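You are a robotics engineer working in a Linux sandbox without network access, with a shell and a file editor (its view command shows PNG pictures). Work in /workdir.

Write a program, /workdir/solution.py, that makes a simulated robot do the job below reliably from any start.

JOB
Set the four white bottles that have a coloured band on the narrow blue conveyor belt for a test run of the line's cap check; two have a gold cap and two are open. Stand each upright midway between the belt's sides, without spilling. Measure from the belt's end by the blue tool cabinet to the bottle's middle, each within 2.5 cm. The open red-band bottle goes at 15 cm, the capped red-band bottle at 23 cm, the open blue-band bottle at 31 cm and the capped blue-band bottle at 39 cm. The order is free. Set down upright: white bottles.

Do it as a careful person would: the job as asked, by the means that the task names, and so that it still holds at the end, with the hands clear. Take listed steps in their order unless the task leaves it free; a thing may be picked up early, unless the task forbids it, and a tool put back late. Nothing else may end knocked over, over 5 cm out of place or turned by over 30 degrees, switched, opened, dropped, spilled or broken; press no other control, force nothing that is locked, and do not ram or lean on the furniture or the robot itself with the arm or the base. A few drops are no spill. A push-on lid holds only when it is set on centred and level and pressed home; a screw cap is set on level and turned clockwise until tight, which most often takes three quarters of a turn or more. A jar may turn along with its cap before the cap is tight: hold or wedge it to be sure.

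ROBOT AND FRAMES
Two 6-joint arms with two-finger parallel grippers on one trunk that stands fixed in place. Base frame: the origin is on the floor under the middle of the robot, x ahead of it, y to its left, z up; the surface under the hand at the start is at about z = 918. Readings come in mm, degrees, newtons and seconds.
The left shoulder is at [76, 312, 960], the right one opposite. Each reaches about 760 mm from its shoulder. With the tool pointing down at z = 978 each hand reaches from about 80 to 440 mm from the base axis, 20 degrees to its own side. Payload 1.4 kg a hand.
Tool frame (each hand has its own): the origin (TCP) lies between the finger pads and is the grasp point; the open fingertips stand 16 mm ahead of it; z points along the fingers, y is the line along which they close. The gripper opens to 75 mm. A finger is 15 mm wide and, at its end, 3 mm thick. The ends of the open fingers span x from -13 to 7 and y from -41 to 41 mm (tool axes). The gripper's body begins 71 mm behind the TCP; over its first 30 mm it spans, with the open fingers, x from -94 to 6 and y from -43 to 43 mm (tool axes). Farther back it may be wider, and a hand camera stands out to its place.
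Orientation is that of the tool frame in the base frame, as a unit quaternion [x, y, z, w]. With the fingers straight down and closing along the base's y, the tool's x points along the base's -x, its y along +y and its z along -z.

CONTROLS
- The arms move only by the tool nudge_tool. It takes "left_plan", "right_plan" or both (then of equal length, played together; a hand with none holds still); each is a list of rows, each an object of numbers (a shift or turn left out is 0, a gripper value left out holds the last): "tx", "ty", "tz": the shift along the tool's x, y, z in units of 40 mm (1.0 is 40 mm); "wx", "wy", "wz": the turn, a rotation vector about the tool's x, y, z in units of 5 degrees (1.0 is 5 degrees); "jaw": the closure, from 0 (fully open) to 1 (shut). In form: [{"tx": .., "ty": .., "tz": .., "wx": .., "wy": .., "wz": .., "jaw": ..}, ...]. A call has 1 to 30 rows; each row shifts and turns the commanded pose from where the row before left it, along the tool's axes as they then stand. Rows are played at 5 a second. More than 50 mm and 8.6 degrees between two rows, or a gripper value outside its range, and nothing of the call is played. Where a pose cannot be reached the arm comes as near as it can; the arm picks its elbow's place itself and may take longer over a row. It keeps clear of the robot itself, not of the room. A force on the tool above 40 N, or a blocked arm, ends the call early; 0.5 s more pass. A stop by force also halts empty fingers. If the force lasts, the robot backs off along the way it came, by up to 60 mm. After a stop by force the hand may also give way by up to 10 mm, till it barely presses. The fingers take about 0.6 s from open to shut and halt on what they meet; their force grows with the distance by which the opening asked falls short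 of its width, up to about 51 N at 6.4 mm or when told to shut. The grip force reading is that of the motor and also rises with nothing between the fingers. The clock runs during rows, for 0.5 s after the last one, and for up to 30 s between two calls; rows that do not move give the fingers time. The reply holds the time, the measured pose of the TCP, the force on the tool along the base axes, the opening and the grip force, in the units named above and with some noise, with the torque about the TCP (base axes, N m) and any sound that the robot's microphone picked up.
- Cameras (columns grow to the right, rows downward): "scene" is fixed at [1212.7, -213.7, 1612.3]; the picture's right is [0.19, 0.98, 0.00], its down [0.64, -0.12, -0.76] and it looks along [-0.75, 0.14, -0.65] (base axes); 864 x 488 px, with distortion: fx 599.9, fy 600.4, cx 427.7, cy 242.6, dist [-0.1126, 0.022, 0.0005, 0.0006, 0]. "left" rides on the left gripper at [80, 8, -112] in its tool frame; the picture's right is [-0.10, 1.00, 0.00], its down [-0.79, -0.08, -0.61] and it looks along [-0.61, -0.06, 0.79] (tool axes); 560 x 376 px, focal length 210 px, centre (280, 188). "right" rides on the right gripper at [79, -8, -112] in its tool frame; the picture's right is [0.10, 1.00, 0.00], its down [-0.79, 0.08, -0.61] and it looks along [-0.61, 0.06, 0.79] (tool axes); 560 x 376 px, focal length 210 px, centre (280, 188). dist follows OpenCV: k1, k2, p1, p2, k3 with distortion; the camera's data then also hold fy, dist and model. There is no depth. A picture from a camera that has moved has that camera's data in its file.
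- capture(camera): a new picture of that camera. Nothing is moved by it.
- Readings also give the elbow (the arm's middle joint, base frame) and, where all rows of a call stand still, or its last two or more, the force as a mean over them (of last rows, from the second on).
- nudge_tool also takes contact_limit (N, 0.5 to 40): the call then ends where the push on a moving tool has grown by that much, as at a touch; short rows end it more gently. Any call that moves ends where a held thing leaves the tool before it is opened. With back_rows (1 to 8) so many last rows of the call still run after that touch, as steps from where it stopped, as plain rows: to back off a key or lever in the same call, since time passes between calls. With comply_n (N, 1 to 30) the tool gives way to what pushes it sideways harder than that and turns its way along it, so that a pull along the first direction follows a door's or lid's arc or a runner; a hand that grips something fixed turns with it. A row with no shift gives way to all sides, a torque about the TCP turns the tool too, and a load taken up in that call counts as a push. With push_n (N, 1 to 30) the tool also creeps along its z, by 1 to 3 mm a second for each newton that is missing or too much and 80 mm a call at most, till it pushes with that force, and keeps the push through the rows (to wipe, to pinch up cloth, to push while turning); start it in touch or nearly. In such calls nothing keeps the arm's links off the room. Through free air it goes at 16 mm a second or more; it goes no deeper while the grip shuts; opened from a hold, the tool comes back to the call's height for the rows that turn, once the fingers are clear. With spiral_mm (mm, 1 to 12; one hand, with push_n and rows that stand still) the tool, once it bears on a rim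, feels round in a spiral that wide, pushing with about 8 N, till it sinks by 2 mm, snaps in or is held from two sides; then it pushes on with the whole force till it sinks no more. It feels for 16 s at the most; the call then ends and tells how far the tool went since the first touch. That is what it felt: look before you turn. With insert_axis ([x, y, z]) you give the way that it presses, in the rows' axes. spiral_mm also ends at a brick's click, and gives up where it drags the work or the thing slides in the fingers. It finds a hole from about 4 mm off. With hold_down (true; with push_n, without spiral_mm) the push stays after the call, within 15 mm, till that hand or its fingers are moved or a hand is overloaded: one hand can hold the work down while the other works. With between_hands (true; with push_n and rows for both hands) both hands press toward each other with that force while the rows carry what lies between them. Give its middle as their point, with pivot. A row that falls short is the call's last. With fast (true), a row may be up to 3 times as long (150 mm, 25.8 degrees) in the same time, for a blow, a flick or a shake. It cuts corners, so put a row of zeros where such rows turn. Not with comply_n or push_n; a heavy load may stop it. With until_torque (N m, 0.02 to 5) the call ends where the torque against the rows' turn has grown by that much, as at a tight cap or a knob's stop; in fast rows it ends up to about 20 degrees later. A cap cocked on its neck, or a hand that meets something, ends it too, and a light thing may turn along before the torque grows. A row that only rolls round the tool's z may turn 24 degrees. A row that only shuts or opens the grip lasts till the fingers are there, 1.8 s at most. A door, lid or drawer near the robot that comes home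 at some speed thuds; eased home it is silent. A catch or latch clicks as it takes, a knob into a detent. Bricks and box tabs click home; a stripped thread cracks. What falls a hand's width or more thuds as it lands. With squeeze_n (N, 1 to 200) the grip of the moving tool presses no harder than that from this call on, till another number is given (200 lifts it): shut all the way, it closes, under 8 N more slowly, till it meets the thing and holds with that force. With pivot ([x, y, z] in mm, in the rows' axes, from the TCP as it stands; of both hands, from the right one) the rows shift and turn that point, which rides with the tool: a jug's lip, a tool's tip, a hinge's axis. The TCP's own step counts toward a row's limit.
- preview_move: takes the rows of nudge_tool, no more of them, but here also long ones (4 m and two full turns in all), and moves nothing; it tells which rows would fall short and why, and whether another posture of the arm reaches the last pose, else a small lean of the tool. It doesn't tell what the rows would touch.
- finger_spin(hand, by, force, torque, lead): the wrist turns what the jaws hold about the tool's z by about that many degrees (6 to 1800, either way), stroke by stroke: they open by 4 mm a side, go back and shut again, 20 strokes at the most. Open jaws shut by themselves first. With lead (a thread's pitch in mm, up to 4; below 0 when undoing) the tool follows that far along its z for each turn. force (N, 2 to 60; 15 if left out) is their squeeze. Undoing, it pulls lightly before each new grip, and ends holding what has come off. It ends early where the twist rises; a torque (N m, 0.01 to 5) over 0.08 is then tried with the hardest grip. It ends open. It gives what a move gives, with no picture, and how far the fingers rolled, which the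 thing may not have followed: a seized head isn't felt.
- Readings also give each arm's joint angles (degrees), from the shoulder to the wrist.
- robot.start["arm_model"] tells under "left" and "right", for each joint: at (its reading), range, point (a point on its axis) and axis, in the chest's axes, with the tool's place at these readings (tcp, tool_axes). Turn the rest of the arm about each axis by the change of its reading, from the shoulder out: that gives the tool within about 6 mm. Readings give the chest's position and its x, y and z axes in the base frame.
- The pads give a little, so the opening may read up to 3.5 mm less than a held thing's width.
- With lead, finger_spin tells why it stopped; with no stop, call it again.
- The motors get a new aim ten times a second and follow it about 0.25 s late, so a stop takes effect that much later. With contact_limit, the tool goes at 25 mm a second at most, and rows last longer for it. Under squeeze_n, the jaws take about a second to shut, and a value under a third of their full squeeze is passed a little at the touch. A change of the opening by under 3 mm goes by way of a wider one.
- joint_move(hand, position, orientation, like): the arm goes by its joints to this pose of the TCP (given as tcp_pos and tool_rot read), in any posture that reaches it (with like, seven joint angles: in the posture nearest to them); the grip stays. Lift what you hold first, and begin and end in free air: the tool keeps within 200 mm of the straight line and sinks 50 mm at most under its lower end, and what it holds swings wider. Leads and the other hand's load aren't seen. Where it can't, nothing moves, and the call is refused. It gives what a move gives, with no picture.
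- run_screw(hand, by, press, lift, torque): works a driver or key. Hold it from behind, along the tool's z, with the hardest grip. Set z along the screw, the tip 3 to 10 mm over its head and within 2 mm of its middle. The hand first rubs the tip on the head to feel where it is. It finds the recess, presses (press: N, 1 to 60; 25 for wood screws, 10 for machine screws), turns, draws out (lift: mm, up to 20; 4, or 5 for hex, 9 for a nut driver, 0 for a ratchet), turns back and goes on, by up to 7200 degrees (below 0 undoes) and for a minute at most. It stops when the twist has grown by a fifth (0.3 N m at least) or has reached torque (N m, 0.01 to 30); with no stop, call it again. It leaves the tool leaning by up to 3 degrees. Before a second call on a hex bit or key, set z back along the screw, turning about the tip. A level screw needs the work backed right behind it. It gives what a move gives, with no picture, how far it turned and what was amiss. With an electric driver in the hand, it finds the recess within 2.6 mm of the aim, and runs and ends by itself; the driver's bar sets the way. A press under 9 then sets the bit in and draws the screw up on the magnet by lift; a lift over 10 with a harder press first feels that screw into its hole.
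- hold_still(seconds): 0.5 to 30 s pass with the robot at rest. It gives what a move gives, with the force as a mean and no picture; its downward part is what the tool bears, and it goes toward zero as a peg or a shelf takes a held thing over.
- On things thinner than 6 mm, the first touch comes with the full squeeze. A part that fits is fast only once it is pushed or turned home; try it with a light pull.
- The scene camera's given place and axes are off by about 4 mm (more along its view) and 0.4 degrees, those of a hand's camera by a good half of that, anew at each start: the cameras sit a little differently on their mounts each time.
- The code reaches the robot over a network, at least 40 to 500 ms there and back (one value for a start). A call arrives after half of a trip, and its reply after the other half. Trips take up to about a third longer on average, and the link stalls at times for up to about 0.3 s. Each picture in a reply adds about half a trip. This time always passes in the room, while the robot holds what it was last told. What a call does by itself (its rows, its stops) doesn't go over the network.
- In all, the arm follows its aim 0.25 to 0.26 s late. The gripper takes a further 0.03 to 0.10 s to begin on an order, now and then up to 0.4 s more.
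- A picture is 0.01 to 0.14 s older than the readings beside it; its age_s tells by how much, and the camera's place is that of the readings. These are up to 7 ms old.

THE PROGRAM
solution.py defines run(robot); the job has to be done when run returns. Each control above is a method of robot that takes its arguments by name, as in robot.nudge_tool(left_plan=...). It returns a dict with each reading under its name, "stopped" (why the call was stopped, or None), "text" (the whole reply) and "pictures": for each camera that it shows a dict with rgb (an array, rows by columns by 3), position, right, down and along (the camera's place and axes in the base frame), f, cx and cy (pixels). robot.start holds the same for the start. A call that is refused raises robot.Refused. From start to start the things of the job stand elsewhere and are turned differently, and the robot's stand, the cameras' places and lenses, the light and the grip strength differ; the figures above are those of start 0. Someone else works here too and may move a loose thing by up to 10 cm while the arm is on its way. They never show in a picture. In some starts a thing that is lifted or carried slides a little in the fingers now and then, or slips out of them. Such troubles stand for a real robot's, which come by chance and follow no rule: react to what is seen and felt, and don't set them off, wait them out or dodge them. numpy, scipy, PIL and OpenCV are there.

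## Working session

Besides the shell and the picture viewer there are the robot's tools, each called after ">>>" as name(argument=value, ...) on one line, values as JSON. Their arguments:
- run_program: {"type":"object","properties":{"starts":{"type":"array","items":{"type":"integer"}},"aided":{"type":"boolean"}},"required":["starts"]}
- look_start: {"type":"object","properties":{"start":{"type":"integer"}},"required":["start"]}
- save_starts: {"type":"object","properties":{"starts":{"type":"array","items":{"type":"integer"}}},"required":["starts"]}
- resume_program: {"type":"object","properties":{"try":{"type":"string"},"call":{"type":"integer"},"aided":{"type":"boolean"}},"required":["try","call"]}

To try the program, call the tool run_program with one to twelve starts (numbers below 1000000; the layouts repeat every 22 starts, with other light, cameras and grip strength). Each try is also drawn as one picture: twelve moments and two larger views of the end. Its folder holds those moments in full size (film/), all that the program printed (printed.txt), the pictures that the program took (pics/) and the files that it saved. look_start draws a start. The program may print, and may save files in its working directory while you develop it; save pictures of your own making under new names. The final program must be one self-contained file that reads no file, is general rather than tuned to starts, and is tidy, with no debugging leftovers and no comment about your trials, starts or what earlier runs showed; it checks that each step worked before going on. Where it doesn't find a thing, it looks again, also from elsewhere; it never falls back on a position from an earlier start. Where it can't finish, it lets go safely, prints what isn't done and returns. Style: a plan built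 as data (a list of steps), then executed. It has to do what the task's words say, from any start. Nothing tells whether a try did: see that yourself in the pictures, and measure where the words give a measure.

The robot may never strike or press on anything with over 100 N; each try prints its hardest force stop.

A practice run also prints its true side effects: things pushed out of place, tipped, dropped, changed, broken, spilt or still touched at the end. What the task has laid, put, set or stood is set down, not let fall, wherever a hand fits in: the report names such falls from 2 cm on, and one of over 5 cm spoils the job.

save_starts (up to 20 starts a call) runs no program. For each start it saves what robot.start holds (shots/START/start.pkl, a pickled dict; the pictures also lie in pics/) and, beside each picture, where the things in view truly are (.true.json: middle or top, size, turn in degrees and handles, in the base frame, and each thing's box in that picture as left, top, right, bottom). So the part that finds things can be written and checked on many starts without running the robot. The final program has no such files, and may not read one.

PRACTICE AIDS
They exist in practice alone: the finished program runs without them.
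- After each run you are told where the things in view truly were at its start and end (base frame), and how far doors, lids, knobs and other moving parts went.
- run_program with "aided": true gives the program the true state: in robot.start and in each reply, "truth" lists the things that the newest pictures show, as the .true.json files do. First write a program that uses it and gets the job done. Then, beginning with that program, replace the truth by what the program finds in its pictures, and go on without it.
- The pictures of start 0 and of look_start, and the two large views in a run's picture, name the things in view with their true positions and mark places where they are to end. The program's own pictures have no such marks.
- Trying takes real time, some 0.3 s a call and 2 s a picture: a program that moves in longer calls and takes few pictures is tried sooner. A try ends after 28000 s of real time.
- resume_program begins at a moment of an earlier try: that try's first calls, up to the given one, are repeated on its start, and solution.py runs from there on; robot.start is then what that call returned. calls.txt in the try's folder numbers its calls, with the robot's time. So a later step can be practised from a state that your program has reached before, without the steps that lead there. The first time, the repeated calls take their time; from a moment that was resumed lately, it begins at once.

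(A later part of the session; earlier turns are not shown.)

```bash
cd /workdir; cat dev/src/c_plan.py dev/src/d_hand.py
```

```text
# ---------------------------------------------------------------- the arm and its surroundings

# A stance is the row [x, y, z, yaw, pitch]: the TCP, and the way the fingers point while they
# close along a level line. Pitch counts downwards.
Pose = namedtuple("Pose", "position rotation")

UPPER_ARM, FOREARM, FOREARM_BEND = 264.0, 252.2, 13.76
SHOULDER_OFFSET, WRIST_LENGTH = 20.0, 74.0
WRIST_IN_TOOL = np.array([-44.0, 0.0, -166.2])
LONGEST_STRETCH = 513.0         # from shoulder to wrist, a little short of a straight arm
ELBOW = 4                       # the elbow's place among the links' spheres
FULL_GAP, NARROW_GAP = 75.0, 56.0

# The conveyor station's fixed parts in the belt's frame: u from, u to, v from, v to, top.
TABLE = (-130, 2500, -600, 395, 914)
FIXTURES = {"end stop": (-48, -28, -48, 48, 952),
            "end rail": (-110, -70, -110, 395, 935), "photo sensor": (66, 94, 32, 74, 970),
            "control panel": (12, 483, -270, -68, 976), "counter": (148, 268, -135, -78, 1017),
            "panel switches": (30, 460, -250, -100, 1015), "gate": (412, 502, 46, 70, 964),
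            "gate handle": (440, 456, 50, 66, 1046), "lamp base": (528, 732, 138, 362, 940),
            "lamp switch": (544, 580, 162, 198, 966), "lamp": (528, 732, 308, 362, 1134),
            "cap tester": (790, 1000, 70, 340, 1100)}


def tool_rotation(yaw, pitch):
    pitch = np.radians(pitch)[..., None]
    along = np.cos(pitch) * level_direction(yaw) - np.sin(pitch) * UP
    closing = level_direction(yaw + 90.0)
    return np.stack([np.cross(closing, along), closing, along], -1)


def pose_of(stance):
    return Pose(stance[..., :3], tool_rotation(stance[..., 3], stance[..., 4]))


def stance_of(pose):
    yaw = bearing(np.cross(pose.rotation[:, 1], UP))
    along = pose.rotation[:, 2]
    return np.r_[pose.position, yaw, np.degrees(np.arctan2(-along[2], along @ level_direction(yaw)))]


def backed_off(stance, back, up):
    moved = np.array(stance, float)
    moved[..., :3] += np.asarray(up)[..., None] * UP - back * level_direction(moved[..., 3])
    return moved


def hand_spheres(gap):
    """Fingers, gripper and camera as rows of x, y, z, radius in the tool frame."""
    fingers = [(x, side * (gap / 2 + thickness - 3), z, 4)
               for side in (-1, 1)
               for z, thickness, xs in ((13, 4, (3, -9)), (-8, 8, (3, -18)), (-28, 14, (3, -16, -35)),
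                                        (-48, 20, (3, -24, -50)), (-68, 24, (3, -22, -46, -70)))
               for x in xs]
    body = [(x, y, -88, 21) for x in (-14, -44, -74) for y in (-30, 0, 30)]
    camera = [(x, 0, -123, 13) for x in (5, 25, 45, 65)] + [(86, y, -120, 14) for y in (-8, 8)]
    return np.array(fingers + body + camera + [(-44, 0, -125, 34), (-44, 0, -160, 36), (-105, 0, -166, 38)], float)


def bottle_spheres(foot, axis):
    rim = unit(np.cross(axis, level_direction(np.arange(15.0, 360.0, 60.0))))
    return np.array([np.r_[foot + 5 * axis + 13 * out, 5] for out in rim]
                    + [np.r_[foot + height * axis, BODY_RADIUS] for height in (20, 40, 60, 80)])


class Arm:
    """Reach and link positions of one arm, for tool poses as its motors read them."""

    def __init__(self, start, side):
        self.base = np.array(start["arm_model"][side]["point"][0]) * [1, 1, 0] + start["chest position"]

    def azimuth(self, points):
        return bearing(points[..., :3] - self.base)

    def solve(self, pose):
        """The stretch from shoulder to wrist, the least room left in a joint, and the links' spheres."""
        along = pose.rotation[..., 2]
        centre = pose.position + pose.rotation @ WRIST_IN_TOOL
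        out = unit((centre - self.base) * [1, 1, 0])
        pointing = unit((along * out).sum(-1, keepdims=True) * out + along * UP)
        wrist, shoulder = centre - WRIST_LENGTH * pointing, self.base + SHOULDER_OFFSET * out
        stretch = np.linalg.norm(wrist - shoulder, axis=-1)
        span = np.clip(stretch, 20, UPPER_ARM + FOREARM)
        upper = (np.arctan2((wrist - shoulder)[..., 2], ((wrist - shoulder) * out).sum(-1))
                 + np.arccos(np.minimum((UPPER_ARM ** 2 + span ** 2 - FOREARM ** 2) / (2 * UPPER_ARM * span), 1)))
        elbow = shoulder + UPPER_ARM * (np.cos(upper)[..., None] * out + np.sin(upper)[..., None] * UP)

        def elevation(vectors):
            return np.degrees(np.arctan2(vectors[..., 2], (vectors * out).sum(-1)))

        def angle(a, b):
            return np.degrees(np.arccos(np.clip((a * b).sum(-1), -1, 1)))

        forearm = elevation(wrist - elbow) - FOREARM_BEND
        room = np.min([178 - np.degrees(upper), 175 - np.degrees(upper) + forearm,
                       88 - np.abs(forearm - elevation(pointing)), 88 - angle(along, pointing),
                       118 - angle(pose.rotation[..., 0], np.cross(np.cross(UP, out), pointing)),
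                       90 - np.abs(bearing(out)), np.linalg.norm((centre - self.base)[..., :2], axis=-1) - 50], axis=0)
        bracket = elbow + 55 * (np.cos(np.radians(forearm))[..., None] * UP - np.sin(np.radians(forearm))[..., None] * out)
        points = ([shoulder + share * (elbow - shoulder) for share in np.linspace(0.5, 1, 5)]
                  + [bracket + share * (wrist - bracket) for share in np.linspace(0.1, 1, 6)] + [(wrist + centre) / 2])
        radii = np.broadcast_to(np.array([32] * 4 + [42] + [32] * 5 + [40, 38])[:, None], stretch.shape + (12, 1))
        return stretch, room, np.concatenate([np.stack(points, -2), radii], -1)


def placed_spheres(spheres, pose):
    centres = pose.position[..., None, :] + spheres[:, :3] @ np.swapaxes(pose.rotation, -1, -2)
    return np.concatenate([centres, np.broadcast_to(spheres[:, 3:], centres.shape[:-1] + (1,))], -1)


class Space:
    """What the working arm has to keep clear of: the station and the rest of the robot.

    The hand truly stands `offset` short of its reading, and is turned from it by `twist`.
    """

    def __init__(self, belt, arm, offset, twist, other_arm_spheres):
        self.belt, self.arm, self.offset, self.twist = belt, arm, offset, twist
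        self.other_arm_spheres = other_arm_spheres
        self.table, *self.fixtures = [((u0 + u1) / 2, (v0 + v1) / 2, (u1 - u0) / 2, (v1 - v0) / 2, 0, top)
                                      for u0, u1, v0, v1, top in (TABLE, *FIXTURES.values())]
        self.fixtures += [self.column(np.zeros(3), 45, 2000), self.column(arm.base, 55, arm.base[2] + 35)]

    def column(self, position, radius, top):
        return (*self.belt.from_base(position)[:2], 0, 0, radius, top)

    def reach(self, stances):
        position, rotation = pose_of(stances)
        stretch, room, spheres = self.arm.solve(Pose(position + self.offset, rotation @ self.twist.T))
        return stretch, room, spheres - np.r_[self.offset, 0]

    def reachable(self, stances, allowed_stretch=0.0, allowed_room=np.inf):
        stretch, room, _ = self.reach(stances)
        return (stretch < max(LONGEST_STRETCH, allowed_stretch)) & (room > min(2, allowed_room))

    def clearances(self, stances, carried, bottle_feet, sag=0.0, with_table=True):
        """For each stance, the distance to all that is fixed, and then to each of these bottles."""
        spheres = np.concatenate([placed_spheres(carried, pose_of(stances)), self.reach(stances)[2]], -2)
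        u, v, z = np.moveaxis(self.belt.from_base(spheres[..., :3]).astype(np.float32), -1, 0)
        radii = spheres[..., 3].astype(np.float32)

        def distance(shape):
            middle_u, middle_v, half_u, half_v, rounding, top = map(np.float32, shape)
            beside = np.hypot(np.maximum(np.abs(u - middle_u) - half_u, 0),
                              np.maximum(np.abs(v - middle_v) - half_v, 0)) - rounding
            return (np.hypot(np.maximum(beside, 0), np.maximum(z - top - np.float32(sag), 0)) - radii).min(-1)

        fixed = [distance(shape) for shape in self.fixtures + with_table * [self.table]]
        for *centre, radius in self.other_arm_spheres:
            if np.linalg.norm(stances[..., :3] - centre, axis=-1).min(initial=np.inf) < 300:
                fixed.append((np.linalg.norm(spheres[..., :3] - centre, axis=-1) - radii - radius).min(-1))
        bottles = [distance(self.column(foot, BODY_RADIUS, foot[2] + BOTTLE_HEIGHT)) for foot in bottle_feet]
        return np.stack([np.min(fixed, axis=0)] + bottles, -1)


# ---------------------------------------------------------------- planning

Move = namedtuple("Move", "kind grip pick place spot")  # spot: where it goes, in the belt's frame
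Grip = namedtuple("Grip", "height depth steepest cost")  # depth: how far the TCP passes the bottle's axis

# The camera hangs under the hand, so the flat hand of a long reach has to take a bottle high up.
GRIPS = (Grip(50, 3, 55, 0), Grip(59, 2, 55, 12), Grip(85, 0, 28, 60), Grip(85, -5, 18, 75),
         Grip(86, -9, 13, 130))
PITCHES = np.arange(10.0, 56.0, 2.5)
PICK_YAWS, PLACE_YAWS = np.arange(-70.0, 71.0, 10.0), np.arange(-30.0, 31.0, 6.0)
STAND_OFF, LIFT, HOVER = 45.0, 32.0, 15.0
LEAST_CLEARANCE, AMPLE_CLEARANCE, SAG = 9.0, 32.0, 10.0
# The goals count from where the belt's flat top ends, but the belt reaches 2 cm farther round its
# roller. The first aim suits both measures; the others, given with their cost, save reach.
AIMS = ((-2.0, 0.0), (4.0, 45.0), (11.0, 90.0))


def carry_height(hold):
    """How high a bottle held this far above its foot is carried.

    Should it slip, it falls only a little, and the fingers don't snap shut on its top edge.
    """
    return 18.0 if hold < SHOULDER_HEIGHT else 28.0


def crowding_cost(clearance):
    return np.where(clearance < LEAST_CLEARANCE, np.inf, np.maximum(AMPLE_CLEARANCE - clearance, 0) ** 2 / 3)


def holding_stance(feet, grip, yaw, pitch):
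    """The stance that holds a bottle standing at `feet` with this grip."""
    position = feet + grip.height * UP + grip.depth * level_direction(yaw)
    return np.concatenate([position, np.stack(np.broadcast_arrays(yaw, pitch), -1)], -1)


def stand_off(stance):
    """Behind a standing bottle, as high above it as still lets the camera see its label."""
    pitch = np.radians(stance[..., 4])
    camera_height = stance[..., 2] - TABLE_Z + 112 * np.sin(pitch) - 80 * np.cos(pitch)
    in_view = (STAND_OFF + 110) * np.tan(pitch) + LABEL[0] - camera_height
    return backed_off(stance, STAND_OFF, np.clip(in_view, 20, 45))


def sight_clearances(stances, bottle_feet):
    """How far each bottle keeps from the line on which the hand's camera sees what is between the fingers."""
    behind = -level_direction(stances[..., None, 3])
    to_bottles = (np.array(bottle_feet) - stances[..., None, :3]) * [1, 1, 0]
    back = np.clip((to_bottles * behind).sum(-1, keepdims=True), 40, 180)
    return np.linalg.norm(to_bottles - back * behind, axis=-1) - BODY_RADIUS - 5


def hand_options(space, feet, extra_costs, yaws, lift, bottle_feet):
    """Ways to hold a bottle that stands at one of `feet`, indexed by grip, pitch and choice.

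    Gives their stances, their costs, and their clearances on the way in and out.
    """
    pitch, index, yaw = grid(PITCHES, np.arange(len(feet)), yaws).reshape(len(PITCHES), -1, 3).transpose(2, 0, 1)
    feet, extra_costs = np.asarray(feet)[index.astype(int)], np.asarray(extra_costs)[index.astype(int)]
    stances = np.array([holding_stance(feet, grip, space.arm.azimuth(feet) + yaw, pitch) for grip in GRIPS])
    way = np.array([stances + share * (stand_off(stances) - stances) for share in (0, 0.33, 0.67, 1)])
    usable = space.reachable(way).all(0) & space.reachable(backed_off(stances, 0, lift))
    usable &= np.array([pitch <= grip.steepest for grip in GRIPS])
    clearances = np.zeros(stances.shape[:-1] + (1 + len(bottle_feet),))
    clearances[usable] = space.clearances(way[:, usable], hand_spheres(NARROW_GAP), bottle_feet).min(0)
    clearances[..., 1:] = np.minimum(clearances[..., 1:], sight_clearances(stances, bottle_feet))
    strain = np.maximum(space.reach(stances)[0] - 492, 0) ** 2 / 10
    return stances, np.where(usable, extra_costs + strain + (yaw / 12) ** 2, np.inf), clearances


def best_move(kind, picks, places, present, belt, failures):
    """The cheapest way to take a bottle and set it down among the obstacles numbered `present`."""
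    costs = [cost + crowding_cost(clearances[..., present].min(-1)) for _, cost, clearances in (picks, places)]
    grip_costs = [grip.cost + 150 * max(failures[kind, grip] - 1, 0) for grip in GRIPS]
    total = costs[0].min(-1) + costs[1].min(-1) + np.add.outer(grip_costs, np.abs(PITCHES - 42) / 2)
    chosen = np.unravel_index(total.argmin(), total.shape)
    pick, place = (options[0][chosen][cost[chosen].argmin()] for options, cost in zip((picks, places), costs))
    grip = GRIPS[chosen[0]]
    return total[chosen], Move(kind, grip, pick, place, belt.from_base(backed_off(place, grip.depth, -grip.height)[:3]))


def possible_ways(arm, start, goal, rises):
    """Ways from one stance to another as five corners each: up, across with a swerve, down."""
    span = goal - start
    sideways = unit(np.cross(UP, span[:3]))
    ways = []
    for rise, swerve, share, pull, (early, late) in itertools.product(
            rises, (0, -35, 35, -75, 75, -125, 125), (0.25, 0.6), (0, 1),
            ((0, 1), (0, 0.3), (0.7, 1))):
        corners = np.array([start, start, start + share * span, goal, goal])
        corners[1:4, 2] = np.maximum(corners[1:4, 2], min(start[2], goal[2]) + rise)
        corners[2, :3] += swerve * sideways
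        corners[1:4, 3:] = start[3:] + np.outer([early, early + share * (late - early), late], span[3:])
        for end, corner in ((start, corners[1]), (goal, corners[3])):   # the arm reaches less far higher up
            corner[:3] -= pull * (corner[2] - end[2]) * level_direction(arm.azimuth(end))
        ways.append(corners)
    return np.unique(ways, axis=0)


def plan_path(space, start, goal, carried, bottle_feet, keep_low, rises=(0, 20, 45, 75, 105, 140)):
    """The cost and the corners of the best clear way from one stance to another, or infinity and None."""
    def clearances_at(stances):
        return space.clearances(stances, carried, bottle_feet, SAG, with_table=not keep_low)

    ways = possible_ways(space.arm, start, goal, rises)
    legs = np.diff(ways, axis=1)
    lengths = np.linalg.norm(legs * [1, 1, 1, 2, 2], axis=-1)
    effort = lengths.sum(1) + 6 * keep_low * (ways[..., 2].max(1) - max(start[2], goal[2]))
    least = np.minimum(clearances_at(np.array([start, goal])).min(0) - 1, LEAST_CLEARANCE)
    stretch, room, _ = space.reach(np.array([start, goal]))
    best_cost, best = np.inf, None
    for batch in np.array_split(np.argsort(effort), len(ways) // 30 + 1):
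        if effort[batch[0]] >= best_cost:
            break
        stances = ways[batch, :-1, None] + np.linspace(1 / 14, 1, 14)[:, None] * legs[batch, :, None]
        clearances = clearances_at(stances)
        usable = (clearances >= least).all(-1) & space.reachable(stances, stretch.max() + 1, room[0] - 1)
        crowding = (np.maximum(AMPLE_CLEARANCE - clearances, 0) ** 2).sum(-1).mean(-1) * lengths[batch] / 100
        costs = np.where(usable.all((1, 2)), effort[batch] + crowding.sum(1), np.inf)
        if costs.min() < best_cost:
            best_cost, best = costs.min(), ways[batch[costs.argmin()]]
    return best_cost, best


def low_carry_cost(space, move, foot, bottle_feet):
    """What the detours and narrows cost if the bottle is carried just above the table."""
    position, rotation = pose_of(move.pick)
    carried = np.vstack([hand_spheres(2 * BODY_RADIUS), bottle_spheres((foot - position) @ rotation, UP @ rotation)])
    start, goal = backed_off([move.pick, move.place], 0, carry_height(move.grip.height))
    cost, _ = plan_path(space, start, goal, carried, bottle_feet, keep_low=True, rises=(0, 20))
    return min(cost - np.linalg.norm((goal - start)[:3]), 1000) / 4


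def plan_moves(space, feet, waiting, failures):
    """The order and the grips for the waiting bottles: as many as can be moved, with the most room.

    `failures` counts how often each grip has failed on each bottle; one that keeps failing is avoided.
    """
    goals = {kind: [space.belt.to_base([GOALS[kind] + aim, 0, BELT_Z]) for aim, _ in AIMS] for kind in waiting}
    obstacles = list(feet.values()) + [goals[kind][0] for kind in waiting]
    options = {kind: (hand_options(space, [feet[kind]], [0], PICK_YAWS, LIFT, obstacles),
                      hand_options(space, goals[kind], [cost for _, cost in AIMS], PLACE_YAWS, 0, obstacles))
               for kind in waiting}

    @functools.cache
    def best_plan(moved):
        """The number of bottles left over, the cost and the moves, once these bottles are on the belt."""
        plans = [(len(waiting) - len(moved), 0.0, [])]
        for kind in (kind for kind in waiting if kind not in moved):
            present = [len(feet) + waiting.index(other) if other in moved else index
                       for index, other in enumerate(feet) if other != kind]
            columns = [0] + [1 + index for index in present]
            cost, move = best_move(kind, *options[kind], columns, space.belt, failures)
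            if np.isfinite(cost):
                cost += low_carry_cost(space, move, feet[kind], [obstacles[index] for index in present])
                left_over, later_cost, later_moves = best_plan(moved | {kind})
                plans.append((left_over, cost + later_cost, [move] + later_moves))
        return min(plans, key=lambda plan: plan[:2])

    return best_plan(frozenset())[2]


# ---------------------------------------------------------------- moving the hand

class Setback(Exception):
    """A step didn't work out, so the robot has to look again and plan anew."""


class NoWay(Setback):
    """The hand can't get to a stance without touching something."""


BRISK, CAREFUL, SLOW = 26.0, 14.0, 6.0                  # the most that one row shifts the hand
ROW_KEYS = ("tx", "ty", "tz", "wx", "wy", "wz")
REST = [{"tx": 0.0}]


class Hand:
    """One arm. Its pose is the motors' reading, corrected by what its camera shows of the room."""

    def __init__(self, robot, side):
        self.robot, self.side, self.reply = robot, side, robot.start
        self.arm = Arm(robot.start, side)
        self.twist, self.twist_spread = np.eye(3), 3.0
        self.offset, self.offset_spread = np.zeros(3), 20.0
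        self.command = position, rotation = self.reading
        self.camera_mount = (robot.start["pictures"][side]["position"] - position) @ rotation

    @property
    def reading(self):
        return Pose(np.array(self.reply[f"{self.side}_tcp_pos"], float),
                    Rotation.from_quat(self.reply[f"{self.side}_tool_rot"]).as_matrix())

    @property
    def pose(self):
        return Pose(self.reading.position - self.offset, self.reading.rotation @ self.twist)

    @property
    def stance(self):
        return stance_of(self.pose)

    @property
    def gap(self):
        return self.reply[f"{self.side}_finger_gap"]

    def spheres(self):
        """The hand and the arm as they stand now."""
        return np.vstack([placed_spheres(hand_spheres(self.gap), self.pose), self.arm.solve(self.reading)[2]])

    def play(self, rows, **options):
        self.reply = self.robot.nudge_tool(**{f"{self.side}_plan": rows}, **options)
        if self.reply["stopped"] or any("out of reach" in name for name in self.reply):
            self.command = self.reading                 # the robot goes on from where it has got to
        if self.reply["stopped"]:
            raise Setback(f"the move was stopped ({self.reply['stopped']})")

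    def drive(self, command, pace):
        """Take the commanded pose to a new one, starting and ending gently.

        Near full stretch the elbow has much farther to go than the hand, and then it sets the pace.
        """
        shift = command.position - self.command.position
        rotation = turn_of(self.command.rotation.T @ command.rotation)
        way = np.linspace(0, 1, 51)[:, None]
        poses = Pose(self.command.position + way * shift, self.command.rotation @ turn(way * rotation))
        elbow_steps = np.linalg.norm(np.diff(self.arm.solve(poses)[2][:, ELBOW], axis=0), axis=-1)
        efforts = np.maximum(1.5 * elbow_steps, max(np.linalg.norm(shift), 5 * np.linalg.norm(rotation), 0.1) / 50)
        count = int(np.clip(np.ceil(1.5 * efforts.sum() / pace), 2, 28))
        eased = (1 - np.cos(np.linspace(0, np.pi, count + 1))) / 2
        shares = np.interp(eased * efforts.sum(), np.r_[0, efforts.cumsum()], way[:, 0])
        rows = []
        for done, share in zip(shares, np.diff(shares)):
            local_shift = shift @ self.command.rotation @ turn(done * rotation)
            rows.append(dict(zip(ROW_KEYS, (share * np.r_[local_shift / 40, rotation / 5]).tolist())))
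        self.command = command
        self.play(rows + REST * 2)

    def move(self, stance, pace):
        """Go straight to a stance, allowing for the way the soft arm now trails its command."""
        goal, now = pose_of(stance), self.pose
        position = self.command.position + goal.position - now.position
        rotation = goal.rotation @ now.rotation.T @ self.command.rotation
        beyond_reach = max(self.arm.solve(Pose(position, rotation))[0] - LONGEST_STRETCH - 2, 0)
        self.drive(Pose(position - beyond_reach * level_direction(self.arm.azimuth(position)), rotation), pace)
        lag = self.reading.position - self.command.position
        if np.hypot(*lag[:2]) > 30 or lag[2] > 25:
            self.shift(lag, SLOW)
            raise Setback("something holds the hand back")

    def shift(self, offset, pace):
        self.drive(Pose(self.command.position + offset, self.command.rotation), pace)

    def rise(self, height, steepest):
        """Go straight up; the wrist can't keep the fingers steep as it does."""
        x, y, _, yaw, pitch = self.stance
        self.move(np.array([x, y, height, yaw, min(pitch, steepest)]), CAREFUL)

    def settle(self, stance, tolerance):
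        """Correct the command until the readings show the hand in this stance."""
        for _ in range(5):
            error = self.stance - stance
            if np.hypot(*error[:2]) < tolerance and abs(error[2]) < 2 * tolerance and np.abs(error[3:]).max() < 1.5:
                return
            self.move(stance, SLOW)

    def open_to(self, gap):
        self.play([{"jaw": 1 - gap / FULL_GAP}] + REST * 3)

    def shut(self):
        self.play([{"jaw": 1.0}] + REST * 3, squeeze_n=30)

    def view(self, belt_yaw):
        """A new picture of the hand's camera; the room's straight edges tell how the hand truly points."""
        for _ in range(4):
            view = View(self.robot.capture(camera=self.side)["pictures"][self.side])
            position, rotation = self.reading
            if np.linalg.norm(view.position - position - rotation @ self.camera_mount) < 3:
                break
            self.play(REST * 4)                         # the arm was still swinging
        view.rotate(rotation @ self.twist @ rotation.T, position)
        view.position -= self.offset
        own_points = placed_spheres(hand_spheres(self.gap + 8), self.pose)[:, :3]
        correction = room_rotation(view, belt_yaw, self.twist_spread, own_points)
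        view.rotate(correction, self.pose.position)
        self.twist, self.twist_spread = rotation.T @ correction @ rotation @ self.twist, 1.0
        return view

    def correct(self, error, view=None):
        """Things whose places are known appear shifted by `error` from this hand."""
        self.offset = self.offset + error
        if view:
            view.position -= error

    def locate(self, errors, doubts, view):
        """Correct the hand's place by the shifts, each as sure as `doubts` says, of several known things."""
        error = np.zeros(3)
        for width in np.array([4.0, 2.5, 1.5]) * self.offset_spread:    # a thing that was moved drops out
            trust = 1 / (1 + (np.linalg.norm((errors - error)[:, :2], axis=1, keepdims=True) / width) ** 4)
            weights = trust / doubts ** 2
            error = (weights * errors).sum(0) / (weights.sum(0) + 1 / (self.offset_spread * np.array([1, 1, 0.3])) ** 2)
        self.correct(error, view)
        self.offset_spread = 6.0
        return error
```

```bash
cd /workdir; cat dev/src/b_vision.py; cat dev/src/z_debug.py dev/src/z_fault.py; cat dev/build.sh; ls runs 2>/dev/null | tail; ls
```

```text
# ---------------------------------------------------------------- pictures

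class View:
    """A picture with its camera, and colour measures that don't depend on the light."""

    def __init__(self, picture):
        self.rgb = np.asarray(picture["rgb"], np.uint8)
        self.position = np.array(picture["position"], float)
        self.axes = np.array([picture["right"], picture["down"], picture["along"]], float)
        self.focal = np.array([picture["f"], picture.get("fy", picture["f"])], float)
        self.centre = np.array([picture["cx"], picture["cy"]], float) - 0.5
        self.distortion = picture.get("dist")
        rgb = self.rgb.astype(np.float32)
        plain = rgb[(rgb.min(-1) > 40) & (rgb.max(-1) < 245)]
        if len(plain) > 1000:                                   # most of the room is grey
            rgb /= np.median(plain / plain.mean(-1, keepdims=True), axis=0)
        r, g, b = np.moveaxis(rgb, -1, 0)
        self.white, self.bright = rgb.min(-1), rgb.max(-1)
        self.tint = {"red": (r - np.maximum(g, b)) / (self.bright + 20),
                     "blue": (b - r) / (self.bright + 20)}
        self.belt = np.maximum(np.minimum(b - r, 2.2 * (g - r)), 0)
        self.belt_mask = ((self.belt > 0.25 * self.bright + 8) & (self.bright > 70)
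                          & (g - r > 0.5 * (b - r))).astype(np.float32)

    def project(self, points):
        """Pixels of base-frame points; NaN for those that the lens cannot show."""
        local = (points - self.position) @ self.axes.T
        xy = local[..., :2] / np.where(local[..., 2:] > 5, local[..., 2:], np.nan)
        if self.distortion is not None:
            k1, k2, p1, p2, k3 = self.distortion
            x, y = xy[..., 0], xy[..., 1]
            r2 = x * x + y * y
            gain = np.where(r2 < 2, 1 + r2 * (k1 + r2 * (k2 + r2 * k3)), np.nan)
            xy = np.stack([x * gain + 2 * p1 * x * y + p2 * (r2 + 2 * x * x),
                           y * gain + p1 * (r2 + 2 * y * y) + 2 * p2 * x * y], -1)
        return xy * self.focal + self.centre

    def rays(self, pixels):
        """Base-frame directions in which these pixels look."""
        xy = (pixels - self.centre) / self.focal
        if self.distortion is not None:
            xy = cv2.undistortPoints(xy.reshape(-1, 1, 2), np.eye(3), np.array(self.distortion)).reshape(xy.shape)
        return np.concatenate([xy, np.ones_like(xy[..., :1])], -1) @ self.axes

    @staticmethod
    def sample(channel, pixels):
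        """Values of a channel at these pixels; NaN outside the picture."""
        pixels = np.nan_to_num(pixels, nan=-9.0)
        return ndimage.map_coordinates(channel, [pixels[..., 1], pixels[..., 0]], order=1, cval=np.nan)

    def rotate(self, rotation, pivot):
        self.axes = self.axes @ rotation.T
        self.position = pivot + rotation @ (self.position - pivot)


def mean_seen(values, default=0.0):
    """Mean over the last axis of what lies inside the picture."""
    count = np.isfinite(values).sum(-1)
    return np.where(count > 0, np.nansum(values, -1) / np.maximum(count, 1), default)


def room_rotation(view, belt_yaw, spread, hidden=None):
    """The small turn that lines up the picture's straight edges with the room's three axes.

    It is looked for within some three times `spread` degrees. Edges inside the outline of
    the points `hidden`, a hand's own, are left out.
    """
    found = cv2.createLineSegmentDetector().detect(cv2.cvtColor(view.rgb, cv2.COLOR_RGB2GRAY))[0]
    if found is None:
        return np.eye(3)
    ends = found.reshape(-1, 2, 2).astype(float)
    length = np.linalg.norm(ends[:, 0] - ends[:, 1], axis=1)
    keep = length > 14
    if hidden is not None:
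        outline = view.project(hidden)
        outline = cv2.convexHull(outline[np.isfinite(outline).all(1)].astype(np.float32))
        keep &= [cv2.pointPolygonTest(outline, tuple(middle), True) < -4 for middle in ends.mean(1)]
    rays, length = view.rays(ends[keep]), length[keep]
    normals = unit(np.cross(rays[:, 0], rays[:, 1]))
    room = Belt(np.zeros(3), belt_yaw).axes
    steps = np.arange(-np.floor(3 * spread), 3 * spread + 0.1, 1.0)
    guesses = grid(steps, steps, steps)
    misfit = np.abs(room @ turn(guesses) @ normals.T).min(1)
    support = np.exp(-(misfit / 0.015) ** 2) @ length - 25 * (guesses ** 2).sum(1) / spread ** 2
    rotation = turn(guesses[support.argmax()])
    for scale in (0.02, 0.015, 0.01, 0.01, 0.008, 0.008):
        turned = normals @ rotation.T
        axis = room[np.abs(turned @ room.T).argmin(1)]
        residual = (turned * axis).sum(1)
        slope = np.radians(np.cross(turned, axis))
        weight = np.minimum(length, 100) ** 2 / (1 + (residual / scale) ** 2) ** 2 / 0.3 ** 2
        normal_matrix = slope.T @ (slope * weight[:, None]) + np.eye(3) / spread ** 2
        gradient = slope.T @ (weight * residual) + turn_of(rotation) / spread ** 2
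        rotation = turn(-np.linalg.solve(normal_matrix, gradient)) @ rotation
    return rotation


def find_edges(view, channel, points, tangents, falling, reach, signed=True):
    """Where `channel` drops most steeply across an expected edge, towards `falling`.

    Gives the edge's normals in the picture, the offsets along them and the contrast found.
    """
    pixels = view.project(points)
    normals = unit(view.project(points + tangents) - pixels)[:, ::-1] * [1, -1]
    normals *= np.sign(((view.project(points + falling) - pixels) * normals).sum(1))[:, None]
    offsets = np.arange(-reach - 2.0, reach + 2.1, 0.5)
    profiles = view.sample(channel, pixels[:, None] + offsets[:, None] * normals[:, None])
    drop = np.nan_to_num(profiles[:, :-4] - profiles[:, 4:])
    drop = np.where(np.reshape(signed, (-1, 1)), drop, np.abs(drop))
    offsets = offsets[2:-2]
    best = (drop * np.exp(-0.5 * (offsets / (1.5 * reach)) ** 2))[:, 2:-2].argmax(1) + 2
    before, peak, after = (drop[np.arange(len(drop)), best + k] for k in (-2, 0, 2))
    shift = np.clip(0.5 * (after - before) / np.maximum(2 * peak - before - after, 1e-6), -1, 1)
    return np.nan_to_num(normals), offsets[best] + shift, np.maximum(peak, 0)


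def robust_step(slopes, offsets, weights, state, spread, scale):
    """Least-squares change of `state` that outliers don't pull on; `spread` is its prior."""
    step, prior = np.zeros(len(state)), 1 / np.square(spread)
    for width in (3 * scale, 2 * scale, scale, scale):
        trust = weights / (1 + ((offsets - slopes @ step) / width) ** 2) ** 2
        normal_matrix = slopes.T @ (slopes * trust[:, None]) + np.diag(prior)
        step = np.linalg.solve(normal_matrix, slopes.T @ (trust * offsets) - prior * state)
    return step, offsets - slopes @ step, np.sqrt(np.diag(np.linalg.inv(normal_matrix)))


def pixel_slopes(view, points, normals, motions):
    """How far each edge point moves along its normal for each of these small motions."""
    pixels = view.project(points)
    return np.nan_to_num(np.stack([((view.project(points + 0.1 * motion) - pixels) * normals).sum(1) / 0.1
                                   for motion in motions], 1))


# ---------------------------------------------------------------- bottles in a picture

Sighting = namedtuple("Sighting", "colour gold foot axis quality height_doubt")
LEAST_TINT = {"red": 0.03, "blue": 0.22}                        # light in the shade is bluish


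def on_bottle(view, feet, axes, spots):
    """Points (height, radius, angle from the side that faces the camera) on bottles."""
    feet, axes = np.broadcast_arrays(np.atleast_2d(feet), np.atleast_2d(axes))
    side = unit(np.cross(axes, view.position - feet))
    front = np.cross(side, axes)
    height, radius, angle = spots[:, 0], spots[:, 1], np.radians(spots[:, 2])
    local = np.stack([radius * np.cos(angle), radius * np.sin(angle), height], 1)
    return feet[:, None] + local @ np.stack([front, side, axes], 1)


def band_scores(view, colour, feet, axes):
    """How much the picture looks like a bottle with a band of this colour at each of these poses."""
    def pixels(heights, radius, angles):
        return view.project(on_bottle(view, feet, axes, grid(heights, [radius], angles)))

    def tint(where):
        return mean_seen(view.sample(view.tint[colour], where))

    def darker_than_paper(where):
        return np.clip((1 - mean_seen(view.sample(view.white, where), 255) / (paper + 1)) / 0.35, 0, 1)

    band = pixels([BAND[0] + 2.5, BAND[1] - 2.5], BODY_RADIUS, [-52, -24, 0, 24, 52])
    upper = pixels([BAND[1] + 4, LABEL[1] - 5], BODY_RADIUS, [-45, 0, 45])
    lower = pixels([BAND[0] - 5], BODY_RADIUS, [-45, 0, 45])
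    beside = pixels([np.mean(BAND)], BODY_RADIUS + 5, [-90, 90])
    glass = pixels([LABEL[1] + 5], BODY_RADIUS - 1.5, [-35, 0, 35])
    paper = mean_seen(view.sample(view.white, upper))
    contrast = tint(band) - 0.5 * tint(upper) - 0.35 * tint(lower) - 0.15 * tint(beside)
    return contrast * darker_than_paper(band) * darker_than_paper(glass) * np.isfinite(band).all((1, 2))


def gold_share(view, foot, axis):
    """From 0 for a dark open neck to 1 for a bright cap."""
    def median(channel, spots):
        values = view.sample(channel, view.project(on_bottle(view, foot, axis, spots)))
        return np.median(values[np.isfinite(values)]) if np.isfinite(values).any() else np.nan

    top = median(view.white, grid([85, 88, 91], [NECK_RADIUS], [-40, -20, 0, 20, 40]))
    paper = median(view.white, grid([44, 54, 63], [BODY_RADIUS], [-40, -20, 0, 20, 40]))
    return float(np.nan_to_num(np.clip((top / (paper + 1) - 0.28) / 0.2, 0, 1), nan=0.5))


def bottle_edges(view, foot, axis, capped):
    """The edges of label and band and the bottle's outline, as find_edges takes them."""
    distance = np.linalg.norm(np.cross(axis, view.position - foot))
    rings = grid(LABEL + BAND, [BODY_RADIUS], np.linspace(-62, 62, 15))
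    darker_above = np.isin(rings[:, 0], (LABEL[1], BAND[0]))
    top_radius = CAP_RADIUS if capped else NECK_RADIUS
    outline = np.vstack([grid([11, 16, 21, 27, 30, 33, 36, 43, 49, 55, 61], [BODY_RADIUS], [-1, 1]),
                         grid([84, 87, 90], [top_radius], [-1, 1])])
    outline[:, 2] *= np.degrees(np.arccos(np.minimum(outline[:, 1] / distance, 1)))
    dark_inside = ((outline[:, 0] > BAND[0]) & (outline[:, 0] < BAND[1])) | (outline[:, 1] == NECK_RADIUS)
    spots = np.vstack([rings, outline])
    tangent = np.vstack([np.tile([0, 0, 3.0], (len(rings), 1)), np.tile([1.0, 0, 0], (len(outline), 1))])
    falling = np.vstack([np.outer(np.where(darker_above, 1, -1), [1.0, 0, 0]),
                         np.tile([0, -1.0, 0], (len(outline), 1))])
    points, along, across = (on_bottle(view, foot, axis, spots + d)[0] for d in (0, tangent, falling))
    return points, along - points, across - points, np.r_[np.ones(len(rings), bool), dark_inside], len(rings)


def fit_bottle(view, colour, foot, axis, level, height_spread, tilt_spread):
    """Refine a bottle's pose on its edges. Its foot is expected at `level`, give or take the spread."""
    first_middle, first_axis = np.r_[foot[:2], level] + 40 * axis, axis
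    sideways = unit(np.cross(axis, view.position - foot))
    tilt_axes = np.array([sideways, np.cross(sideways, axis)])
    spread = np.array([30, 30, height_spread, tilt_spread, tilt_spread, 0.3])
    state = np.array([0, 0, foot[2] - level, 0, 0, 0])          # shift, tilt, glare of the white
    pixels_per_mm = view.focal[0] / np.linalg.norm(first_middle - view.position)
    for reach_mm in (4.0, 3.0, 2.0, 1.5, 1.5):
        capped = gold_share(view, foot, axis) > 0.5
        points, tangents, falling, signed, on_rings = bottle_edges(view, foot, axis, capped)
        reach = max(1.5, round(2 * reach_mm * pixels_per_mm) / 2)
        normals, offsets, contrast = find_edges(view, view.white, points, tangents, falling, reach, signed)
        strength = np.clip(contrast / (0.6 * np.percentile(contrast, 75) + 5), 0, 1) ** 2
        arms = points - (first_middle + state[:3])
        motions = list(np.eye(3)) + [np.radians(np.cross(about, arms)) for about in tilt_axes]
        slopes = np.column_stack([pixel_slopes(view, points, normals, motions), signed])
        step, residuals, doubt = robust_step(slopes, offsets - state[5] * signed, strength / 0.5 ** 2,
                                             state, spread, reach / 3)
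        state += step
        axis = turn(state[3:5] @ tilt_axes) @ first_axis
        foot = first_middle + state[:3] - 40 * axis
    agreeing = (np.abs(residuals) < 0.6 + 0.2 * pixels_per_mm) & (strength > 0.2)
    return Sighting(colour, gold_share(view, foot, axis), foot, axis, agreeing[:on_rings].mean(), doubt[2])


def find_bottles(view, feet, axes=UP, height_spread=0.1, tilt_spread=0.01):
    """The banded bottles that the picture shows at any of these poses, the clearest first."""
    lifts = np.array([0.0, -height_spread, height_spread] if height_spread > 1 else [0.0])
    levels = np.tile(feet[:, 2], len(lifts))
    axes = np.tile(np.broadcast_to(axes, feet.shape), (len(lifts), 1))
    feet = np.vstack([feet + lift * UP for lift in lifts])
    middles = on_bottle(view, feet, axes, np.array([[np.mean(BAND), BODY_RADIUS, 0]]))[:, 0]
    sightings = []
    for colour, tint in view.tint.items():
        nearby = np.flatnonzero(view.sample(cv2.dilate(tint, np.ones((7, 7))), view.project(middles))
                                > LEAST_TINT[colour])
        if not len(nearby):
            continue
        scores = band_scores(view, colour, feet[nearby], axes[nearby])
        rays = unit(middles[nearby] - view.position)
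        for _ in range(5):
            best = scores.argmax()
            if scores[best] < 0.13:
                break
            index = nearby[best]
            sighting = fit_bottle(view, colour, feet[index], axes[index], levels[index], height_spread, tilt_spread)
            if sighting.quality > 0.4:
                sightings.append(sighting)
            off_ray = np.linalg.norm(np.cross(middles[index] - view.position, rays), axis=1)
            scores[off_ray < 15] = 0
    distinct = []
    for sighting in sorted(sightings, key=lambda s: -s.quality):
        if all(np.linalg.norm(sighting.foot - other.foot) > 25 for other in distinct):
            distinct.append(sighting)
    return distinct


# ---------------------------------------------------------------- the belt in a picture

BELT_FLANK = 1.5                # how much of its thickness the belt shows on the side that faces a camera


def find_belt_line(view):
    """The strip of belt colour as wide as the belt, as a frame whose end is not yet known."""
    floor = grid(np.arange(100, 1200, 4), np.arange(-1100, 1100, 4), [BELT_Z])
    blue = floor[view.sample(view.belt_mask, view.project(floor)) > 0.5]
    strip = np.r_[np.full(7, -1.0), np.ones(14), np.full(7, -1.0)]
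    best_count, best = 700, None                                # 700 cells are 20 cm of belt
    for yaw in np.arange(-175.0, -5.0, 0.5):
        counts, borders = np.histogram(blue @ level_direction(yaw + 90), np.arange(200, 1200, 4))
        response = np.convolve(counts, strip, "same")
        if response.max() > best_count:
            best_count = response.max()
            best = Belt(borders[response.argmax()] * level_direction(yaw + 90), yaw)
    return best


def fit_belt(view, belt, along, yaw_spread=0.01):
    """The frame that fits the belt's two sides at the places `along`; None if too little of them is seen."""
    spots = grid(along, [-BELT_HALF_WIDTH, BELT_HALF_WIDTH], [BELT_Z])
    facing = spots[:, 1] * (belt.from_base(view.position)[1] - spots[:, 1]) > 0
    spots[facing, 2] -= BELT_FLANK
    state, middle = np.zeros(3), np.mean(along)                 # across, yaw, glare
    spread = np.array([20.0, yaw_spread, 0.3])
    motions = [belt.axes[1], np.radians(middle - spots[:, :1]) * belt.axes[1]]
    outward = np.sign(spots[:, 1:2]) * belt.axes[1]
    for reach in (16.0, 6.0, 3.0, 2.5):
        points = belt.to_base(spots) + state[0] * motions[0] + state[1] * motions[1]
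        normals, offsets, contrast = find_edges(view, view.belt, points, belt.axes[0], outward, reach)
        strength = np.clip(contrast / (0.6 * np.percentile(contrast, 90) + 10), 0, 1) ** 2
        slopes = np.column_stack([pixel_slopes(view, points, normals, motions), np.ones(len(points))])
        step, residuals, _ = robust_step(slopes, offsets - state[2], strength / 0.5 ** 2, state, spread, reach / 4)
        state += step
    if ((np.abs(residuals) < 1.0) & (strength > 0.25)).sum() < 14:
        return None
    return Belt(belt.to_base([0.0, state[0] + np.radians(state[1]) * middle, 0.0]), belt.yaw + state[1])


def find_belt_end(view, belt):
    """How far along this frame the end roller lies, and whether the picture really shows that end."""
    along = np.arange(-1200.0, 1200.0, 1.0)
    lanes = view.project(belt.to_base(grid(along, np.linspace(-20, 20, 9), [BELT_Z]))).reshape(len(along), -1, 2)
    blue = np.nan_to_num(view.sample(view.belt_mask, lanes)) > 0.5
    covered = ndimage.binary_opening(blue.sum(1) >= 3, np.ones(8))
    if not covered.any():
        return 0.0, False
    pieces = ndimage.label(ndimage.binary_closing(covered, np.ones(160)) | covered)[0]
    first = np.flatnonzero(pieces == np.bincount(pieces[covered]).argmax())[0]
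    camera = belt.from_base(view.position)
    slope = min(np.arctan2(camera[2] - BELT_Z, camera[0] - along[first]), 1.3)  # the ray grazes the roller
    shown = np.isfinite(view.sample(view.belt, lanes[max(first - 5, 0)])).all()
    return along[first] + ROLLER_RADIUS * np.tan(slope / 2), shown


def belt_in(view):
    """The belt's frame as this picture alone shows it, or None, and whether it shows the belt's end."""
    line = find_belt_line(view)
    fit = line and fit_belt(view, line.shifted(find_belt_end(view, line)[0]), np.arange(0, 900, 8), yaw_spread=1)
    if not fit:
        return None, False
    along, shown = find_belt_end(view, fit)
    return fit.shifted(along), shown


# ======== development only
import functools, time, pickle
np.set_printoptions(precision=1, suppress=True, linewidth=220)
_LOG = []
def _k(kind): return kind.colour[0] + 'oc'[int(kind.capped)]
def _wrap(cls, name, show):
    f = getattr(cls, name)
    @functools.wraps(f)
    def g(self, *a, **k):
        r = f(self, *a, **k)
        t = show(self, r, *a)
        if t: _P(name, t)
        return r
    setattr(cls, name, g)
_F = open('trace.txt', 'w')
def _P(*a):
    print(*a, file=_F); _F.flush()
_S = {'n': 0}
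def _truth(job):
    T = _S.get('truth') or []
    return [(t['name'][0], np.array(t['centre']), t.get('tilt')) for t in T if t['name'] in ('reject bottle', 'sample bottle')]
def _terr(job, foot):
    T = _truth(job)
    if not T or 'belt' not in _S: return ''
    p = job.belt.from_base(foot + 46.3 * UP)
    n, c, tilt = min(T, key=lambda t: np.linalg.norm(_S['belt'].from_base(t[1]) - p))
    return f" e{p - _S['belt'].from_base(c)}" + (f" tilt{tilt}" if tilt else '')
class _Robot:
    def __init__(s, r): s.r = r; s.start = r.start; s.Refused = r.Refused
    def __getattr__(s, n):
        def f(**k):
            rep = getattr(s.r, n)(**k); _S['n'] += 1
            if n == 'capture': _S['truth'] = (rep.get('truth') or []) + (_S.get('last') or []); _S['last'] = rep.get('truth') if k['camera'] == 'scene' else None
            for t in rep.get('truth') or []:
                if t['name'].startswith("belt's"): _S['belt'] = Belt(np.array(t['top']) - 290 * level_direction(t['yaw'] + 90.), t['yaw'] + 90.)
            _LOG.append((_S['n'], n, k, {a: b for a, b in rep.items() if a not in ('pictures', 'text')}))
            if rep.get('stopped'): _P('  STOPPED', _S['n'], rep['stopped'])
            if any('out of reach' in a for a in rep): _P('  REACH', _S['n'], [b for a, b in rep.items() if 'out of reach' in a])
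            extra = [l for l in rep['text'].split('\n') if not l.startswith(('left', 'right', 't:', 'chest'))]
            if n != 'capture' and extra: _P('  TEXT', _S['n'], [e[:150] for e in extra if not e.startswith('truth')])
            return rep
        return f
def _drive(h, r, c, pace):
    j = _S['job']
    return f"#{_S['n']} t{h.reply['t']} at {(j.belt or Belt([0, 0], 0)).from_base(h.stance[:3])} {h.stance[3:]} lag {(h.reading.position - h.command.position) @ (j.belt or Belt([0, 0], 0)).axes.T} {turn_of(h.command.rotation.T @ h.reading.rotation)} gap {h.gap}" + (f" foot {j.belt.from_base(j.held_foot())}" if j.held else '')
_wrap(Hand, 'drive', _drive)
_wrap(Hand, 'locate', lambda h, r, e, d, v: f"{r @ _S['job'].belt.axes.T} of " + ' '.join(f"{a @ _S['job'].belt.axes.T}" + 'H' * int(np.isinf(b[2])) for a, b in zip(e, d)))
_wrap(Hand, 'correct', lambda h, r, e, v=None: f"{e @ _S['job'].belt.axes.T}" if _S['step'] in ('set_down', 'free_hand') else '')
_wrap(Hand, 'shut', lambda h, r: f"gap {h.gap}")
_wrap(Hand, 'view', lambda h, r, y: f"#{_S['n']} twist {turn_of(h.twist)} offset {h.offset}")
_wrap(Job, 'standing_bottles', lambda j, r, v, s: ('S ' if s < 1 else 'H ') + ' | '.join(f"{_k(k)} {j.belt.from_base(g.foot)} q{g.quality:.1f} g{g.gold:.1f} d{g.height_doubt:.1f}{_terr(j, g.foot)}" for k, g in r.items()))
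_wrap(Job, 'check_grip', lambda j, r, v: f"foot_t {j.held.foot} h {-j.held.foot @ j.held.axis:.1f} pitch {j.stance_for(np.zeros(3), np.array(0.))[4]:.1f} axis {np.degrees((j.hand.pose.rotation @ j.held.axis)[:2])} at {j.belt.from_base(j.held_foot())}{_terr(j, j.held_foot())}")
_fb, _fe = fit_belt, find_belt_end
def fit_belt(view, belt, *a, **k):
    r = _fb(view, belt, *a, **k); _P('  fit_belt', r and f'{belt.from_base(r.end)[1]:.1f} {r.end[:2]} {r.yaw:.2f}'); return r
def find_belt_end(view, belt):
    r = _fe(view, belt); _P('  end', round(r[0], 1), r[1], belt.shifted(r[0]).end[:2]); return r
_ex = execute
def execute(job, plan):
    _S['job'] = job
    for step in plan:
        m = step.arguments and step.arguments[0]; _S['step'] = step.action.__name__
        _P('==', step.action.__name__, *([_k(m.kind), m.grip[:2], m.pick, m.place, m.spot] if m and step.action.__name__ == 'approach' else []))
        try: _ex(job, [step])
        except Setback as e: _P('!! SETBACK', e); raise
_run = run
def run(robot):
    t0 = time.process_time()
    try: _run(_Robot(robot))
    finally:
        pickle.dump(_LOG, open('log.pkl', 'wb')); print('calls', _S['n'], 'cpu', round(time.process_time() - t0))

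# ======== development only: made-up troubles
_FA = {'lifts': 0, 'leg': 0, 'done': set(), 'plans': 0}
_mv = Hand.move
def _move(h, stance, pace):
    j = _S['job']
    _mv(h, stance, pace)
    if _S['step'] == 'lift': _FA['leg'] = 0
    if j.held and _S['step'] in ('carry', 'set_down') and j.held.kind not in _FA['done']:
        _FA['leg'] += 1; n = len(_FA['done']); v = j.belt.from_base(j.held_foot())[1]
        if (n == 0 and _FA['leg'] == 2) or (n == 1 and v < 20 and j.held_foot()[2] < 945) or (n == 2 and v < 110) or (n == 3 and _S['step'] == 'set_down'):
            _FA['done'].add(j.held.kind); _P('** FAULT slip', j.belt.from_base(j.held_foot()))
            h.reply = h.robot.nudge_tool(**{h.side + '_plan': [{'jaw': 1 - (h.gap + 5) / 75}] * 2 + [{'jaw': 1.0}] * 5})
Hand.move = _move
_pm = plan_moves
def plan_moves(space, feet, waiting, failures):
    _FA['plans'] += 1
    moves = _pm(space, feet, waiting, failures)
    if _FA['plans'] == 1:
        k = moves[0].kind
        for d in ([60, -50, 0], [-60, -50, 0], [60, 50, 0], [-60, 50, 0]):
            f = feet[k] + np.array(d) @ space.belt.axes
            if all(distance(f, o) > 70 for o in feet.values()) and 100 < space.belt.from_base(f)[1] < 360:
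                _P('** FAULT stale', _k(k), d); feet[k] = f; return _pm(space, feet, waiting, failures)
    return moves
#!/bin/bash
cd /workdir/dev/src
cat a_head.py b_vision.py c_plan.py d_hand.py e_job.py > /workdir/solution.py
[ -n "$1" ] && cat z_debug.py >> /workdir/solution.py
[ -n "$2" ] && cat $2 >> /workdir/solution.py
python -c "import ast;ast.parse(open('/workdir/solution.py').read())" && wc -l /workdir/solution.py
012_start14
013_start14
014_start14
015_start14
015_start5
015_start8
016_start11
016_start14
016_start19
016_start5
dev
pics
runs
shots
solution.py
start0
```

```bash
cd /workdir; ls runs/016_start19 | head -20; grep -n -A7 -B3 "FAULT slip" runs/016_start19/trace.txt | cut -c1-230
```

```text
calls.txt
film
film.png
log.pkl
pics
printed.txt
solution.py
trace.txt
76-== carry
77-drive #43 t116.7 at [ 143.4  258.4 1037.4] [36.2 12.4] lag [  2.3   1.7 -21.2] [ 0.1  2.9 -0.3] gap 21.4 foot [141.1 256.6 948.1]
78-drive #44 t119.8 at [ 146.1  197.4 1048.4] [33.2 10.7] lag [  2.9   3.7 -10.1] [ 0.   1.9 -0.1] gap 21.4 foot [142.  193.4 959.3]
79:** FAULT slip [142.  193.4 959.3]
80-view #46 twist [-0.9 -2.3  0.9] offset [13.9  6.  -9.7]
81-!! SETBACK the open red-band bottle has left the fingers
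82-== find_belt
83-== free_hand
84-drive #49 t129.4 at [ 166.1  228.7 1077.1] [33.2  8.7] lag [-1.4 -2.9 -1.4] [-0.  -0.   0.2] gap 55.9
85-drive #50 t130.9 at [ 167.2  230.5 1075.5] [33.1  9.4] lag [-0.3 -1.1 -9.9] [-0.   0.6  0.3] gap 55.9
86-== find_bottles
--
183-locate [ 1.2 -1.4  0. ] of [ 1.6 -1.9  0. ]H
184-== set_down
185-drive #109 t255.2 at [ 228.8   -0.3 1019.6] [18.2 14.8] lag [ 0.8  3.8 -8.9] [0.3 2.1 0.3] gap 26.2 foot [229.5   3.1 931.4]
186:** FAULT slip [229.5   3.1 931.4]
187-  REACH 110 ['row 1 (row 1: the arm is stretched; short by 0.0 mm and 4.0 degrees)']
188-  REACH 111 ['row 1 (row 1: the arm is stretched; short by 11.0 mm and 0.0 degrees)']
189-drive #111 t259.1 at [ 229.3    2.5 1011.2] [18.2 17.8] lag [0. 0. 0.] [0. 0. 0.] gap 31.3 foot [231.3  10.3 923.3]
190-drive #112 t261.9 at [ 227.2   -2.  1029.2] [18.2 13.6] lag [-0.8 -1.2  5.9] [ 0.1 -0.8  0.2] gap 31.3 foot [227.2  -0.4 940.9]
191-drive #113 t263.4 at [ 228.1   -1.3 1026.9] [18.3 13.9] lag [-0.7 -1.8  9.6] [ 0.1 -1.3  0.3] gap 31.3 foot [228.4   0.6 938.6]
192-drive #114 t265.3 at [ 227.6   -0.2 1015.8] [18.5 14.1] lag [-1.  -1.2 13.1] [-0.1 -1.6  0.3] gap 31.3 foot [228.    2.1 927.5]
193-drive #115 t266.9 at [ 228.4   -0.4 1012.7] [18.5 14.1] lag [-0.5 -1.3 14. ] [-0.1 -1.6  0.3] gap 31.3 foot [228.8   1.9 924.4]
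--
317-standing_bottles H 
318-locate [1.7 1.3 0. ] of [2.3 1.7 0. ]H
319-drive #196 t426.1 at [ 345.7   58.  1040.2] [-16.9  14.7] lag [-1.1  2.8  4.9] [-0.3 -0.2 -0.6] gap 26.6 foot [343.   62.1 950.8]
320:** FAULT slip [343.   62.1 950.8]
321-view #198 twist [-1.3 -1.9  2.6] offset [  8.8   3.  -10.8]
322-!! SETBACK the capped blue-band bottle has left the fingers
323-== find_belt
324-== free_hand
325-drive #201 t435.9 at [ 333.9   94.1 1061.1] [-17.5  13.9] lag [ 0.5 -4.   5.8] [ 0.1 -0.9  0.2] gap 55.6
326-drive #202 t437.6 at [ 334.2   95.7 1078.7] [-17.4  14. ] lag [ 0.8 -2.4  0.5] [-0.1 -0.8  0.5] gap 55.6
327-== find_bottles
--
418-locate [ 0.  -0.6  0. ] of [ 0.1 -0.7 -0. ]H
419-== set_down
420-drive #258 t537.8 at [ 309.4    1.6 1007.4] [12.  18.7] lag [ 4.1 -1.  -7.2] [ 0.9  1.3 -0.3] gap 21.2 foot [309.5   2.8 921.8]
421:** FAULT slip [309.5   2.8 921.8]
422-  REACH 259 ['row 1 (row 1: the arm is stretched; short by 0.0 mm and 3.0 degrees)']
423-drive #260 t541.5 at [ 307.4   -0.5 1035.3] [11.9 18.2] lag [ 2.5 -5.3  6.6] [ 0.9  2.2 -0.4] gap 26.3 foot [306.7  -0.  949.6]
424-drive #261 t543.7 at [ 308.8    4.6 1021.5] [11.9 17. ] lag [ 1.7 -4.2  7.4] [ 1.   1.8 -0.4] gap 26.3 foot [307.7   3.4 935.9]
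425-drive #262 t545.5 at [ 309.4    2.5 1020.6] [11.9 15.9] lag [ 1.5 -5.2 18.4] [ 1.1  0.3 -0.4] gap 26.3 foot [307.9  -0.3 935. ]
426-drive #263 t547.0 at [ 309.2    2.8 1020.4] [11.9 15.2] lag [ 1.  -6.5 22.2] [ 1.2 -0.4 -0.5] gap 26.3 foot [307.6  -1.  934.8]
427-drive #264 t548.7 at [ 309.1    3.5 1020.4] [11.9 14.7] lag [ 0.4 -7.8 26.2] [ 1.1 -0.9 -0.3] gap 26.4 foot [307.2  -1.  934.9]
428-drive #265 t550.2 at [ 310.     5.3 1020.5] [11.8 14. ] lag [ 0.7 -7.9 30.3] [ 1.2 -1.5 -0.3] gap 26.4 foot [308.   -0.2 935. ]
```

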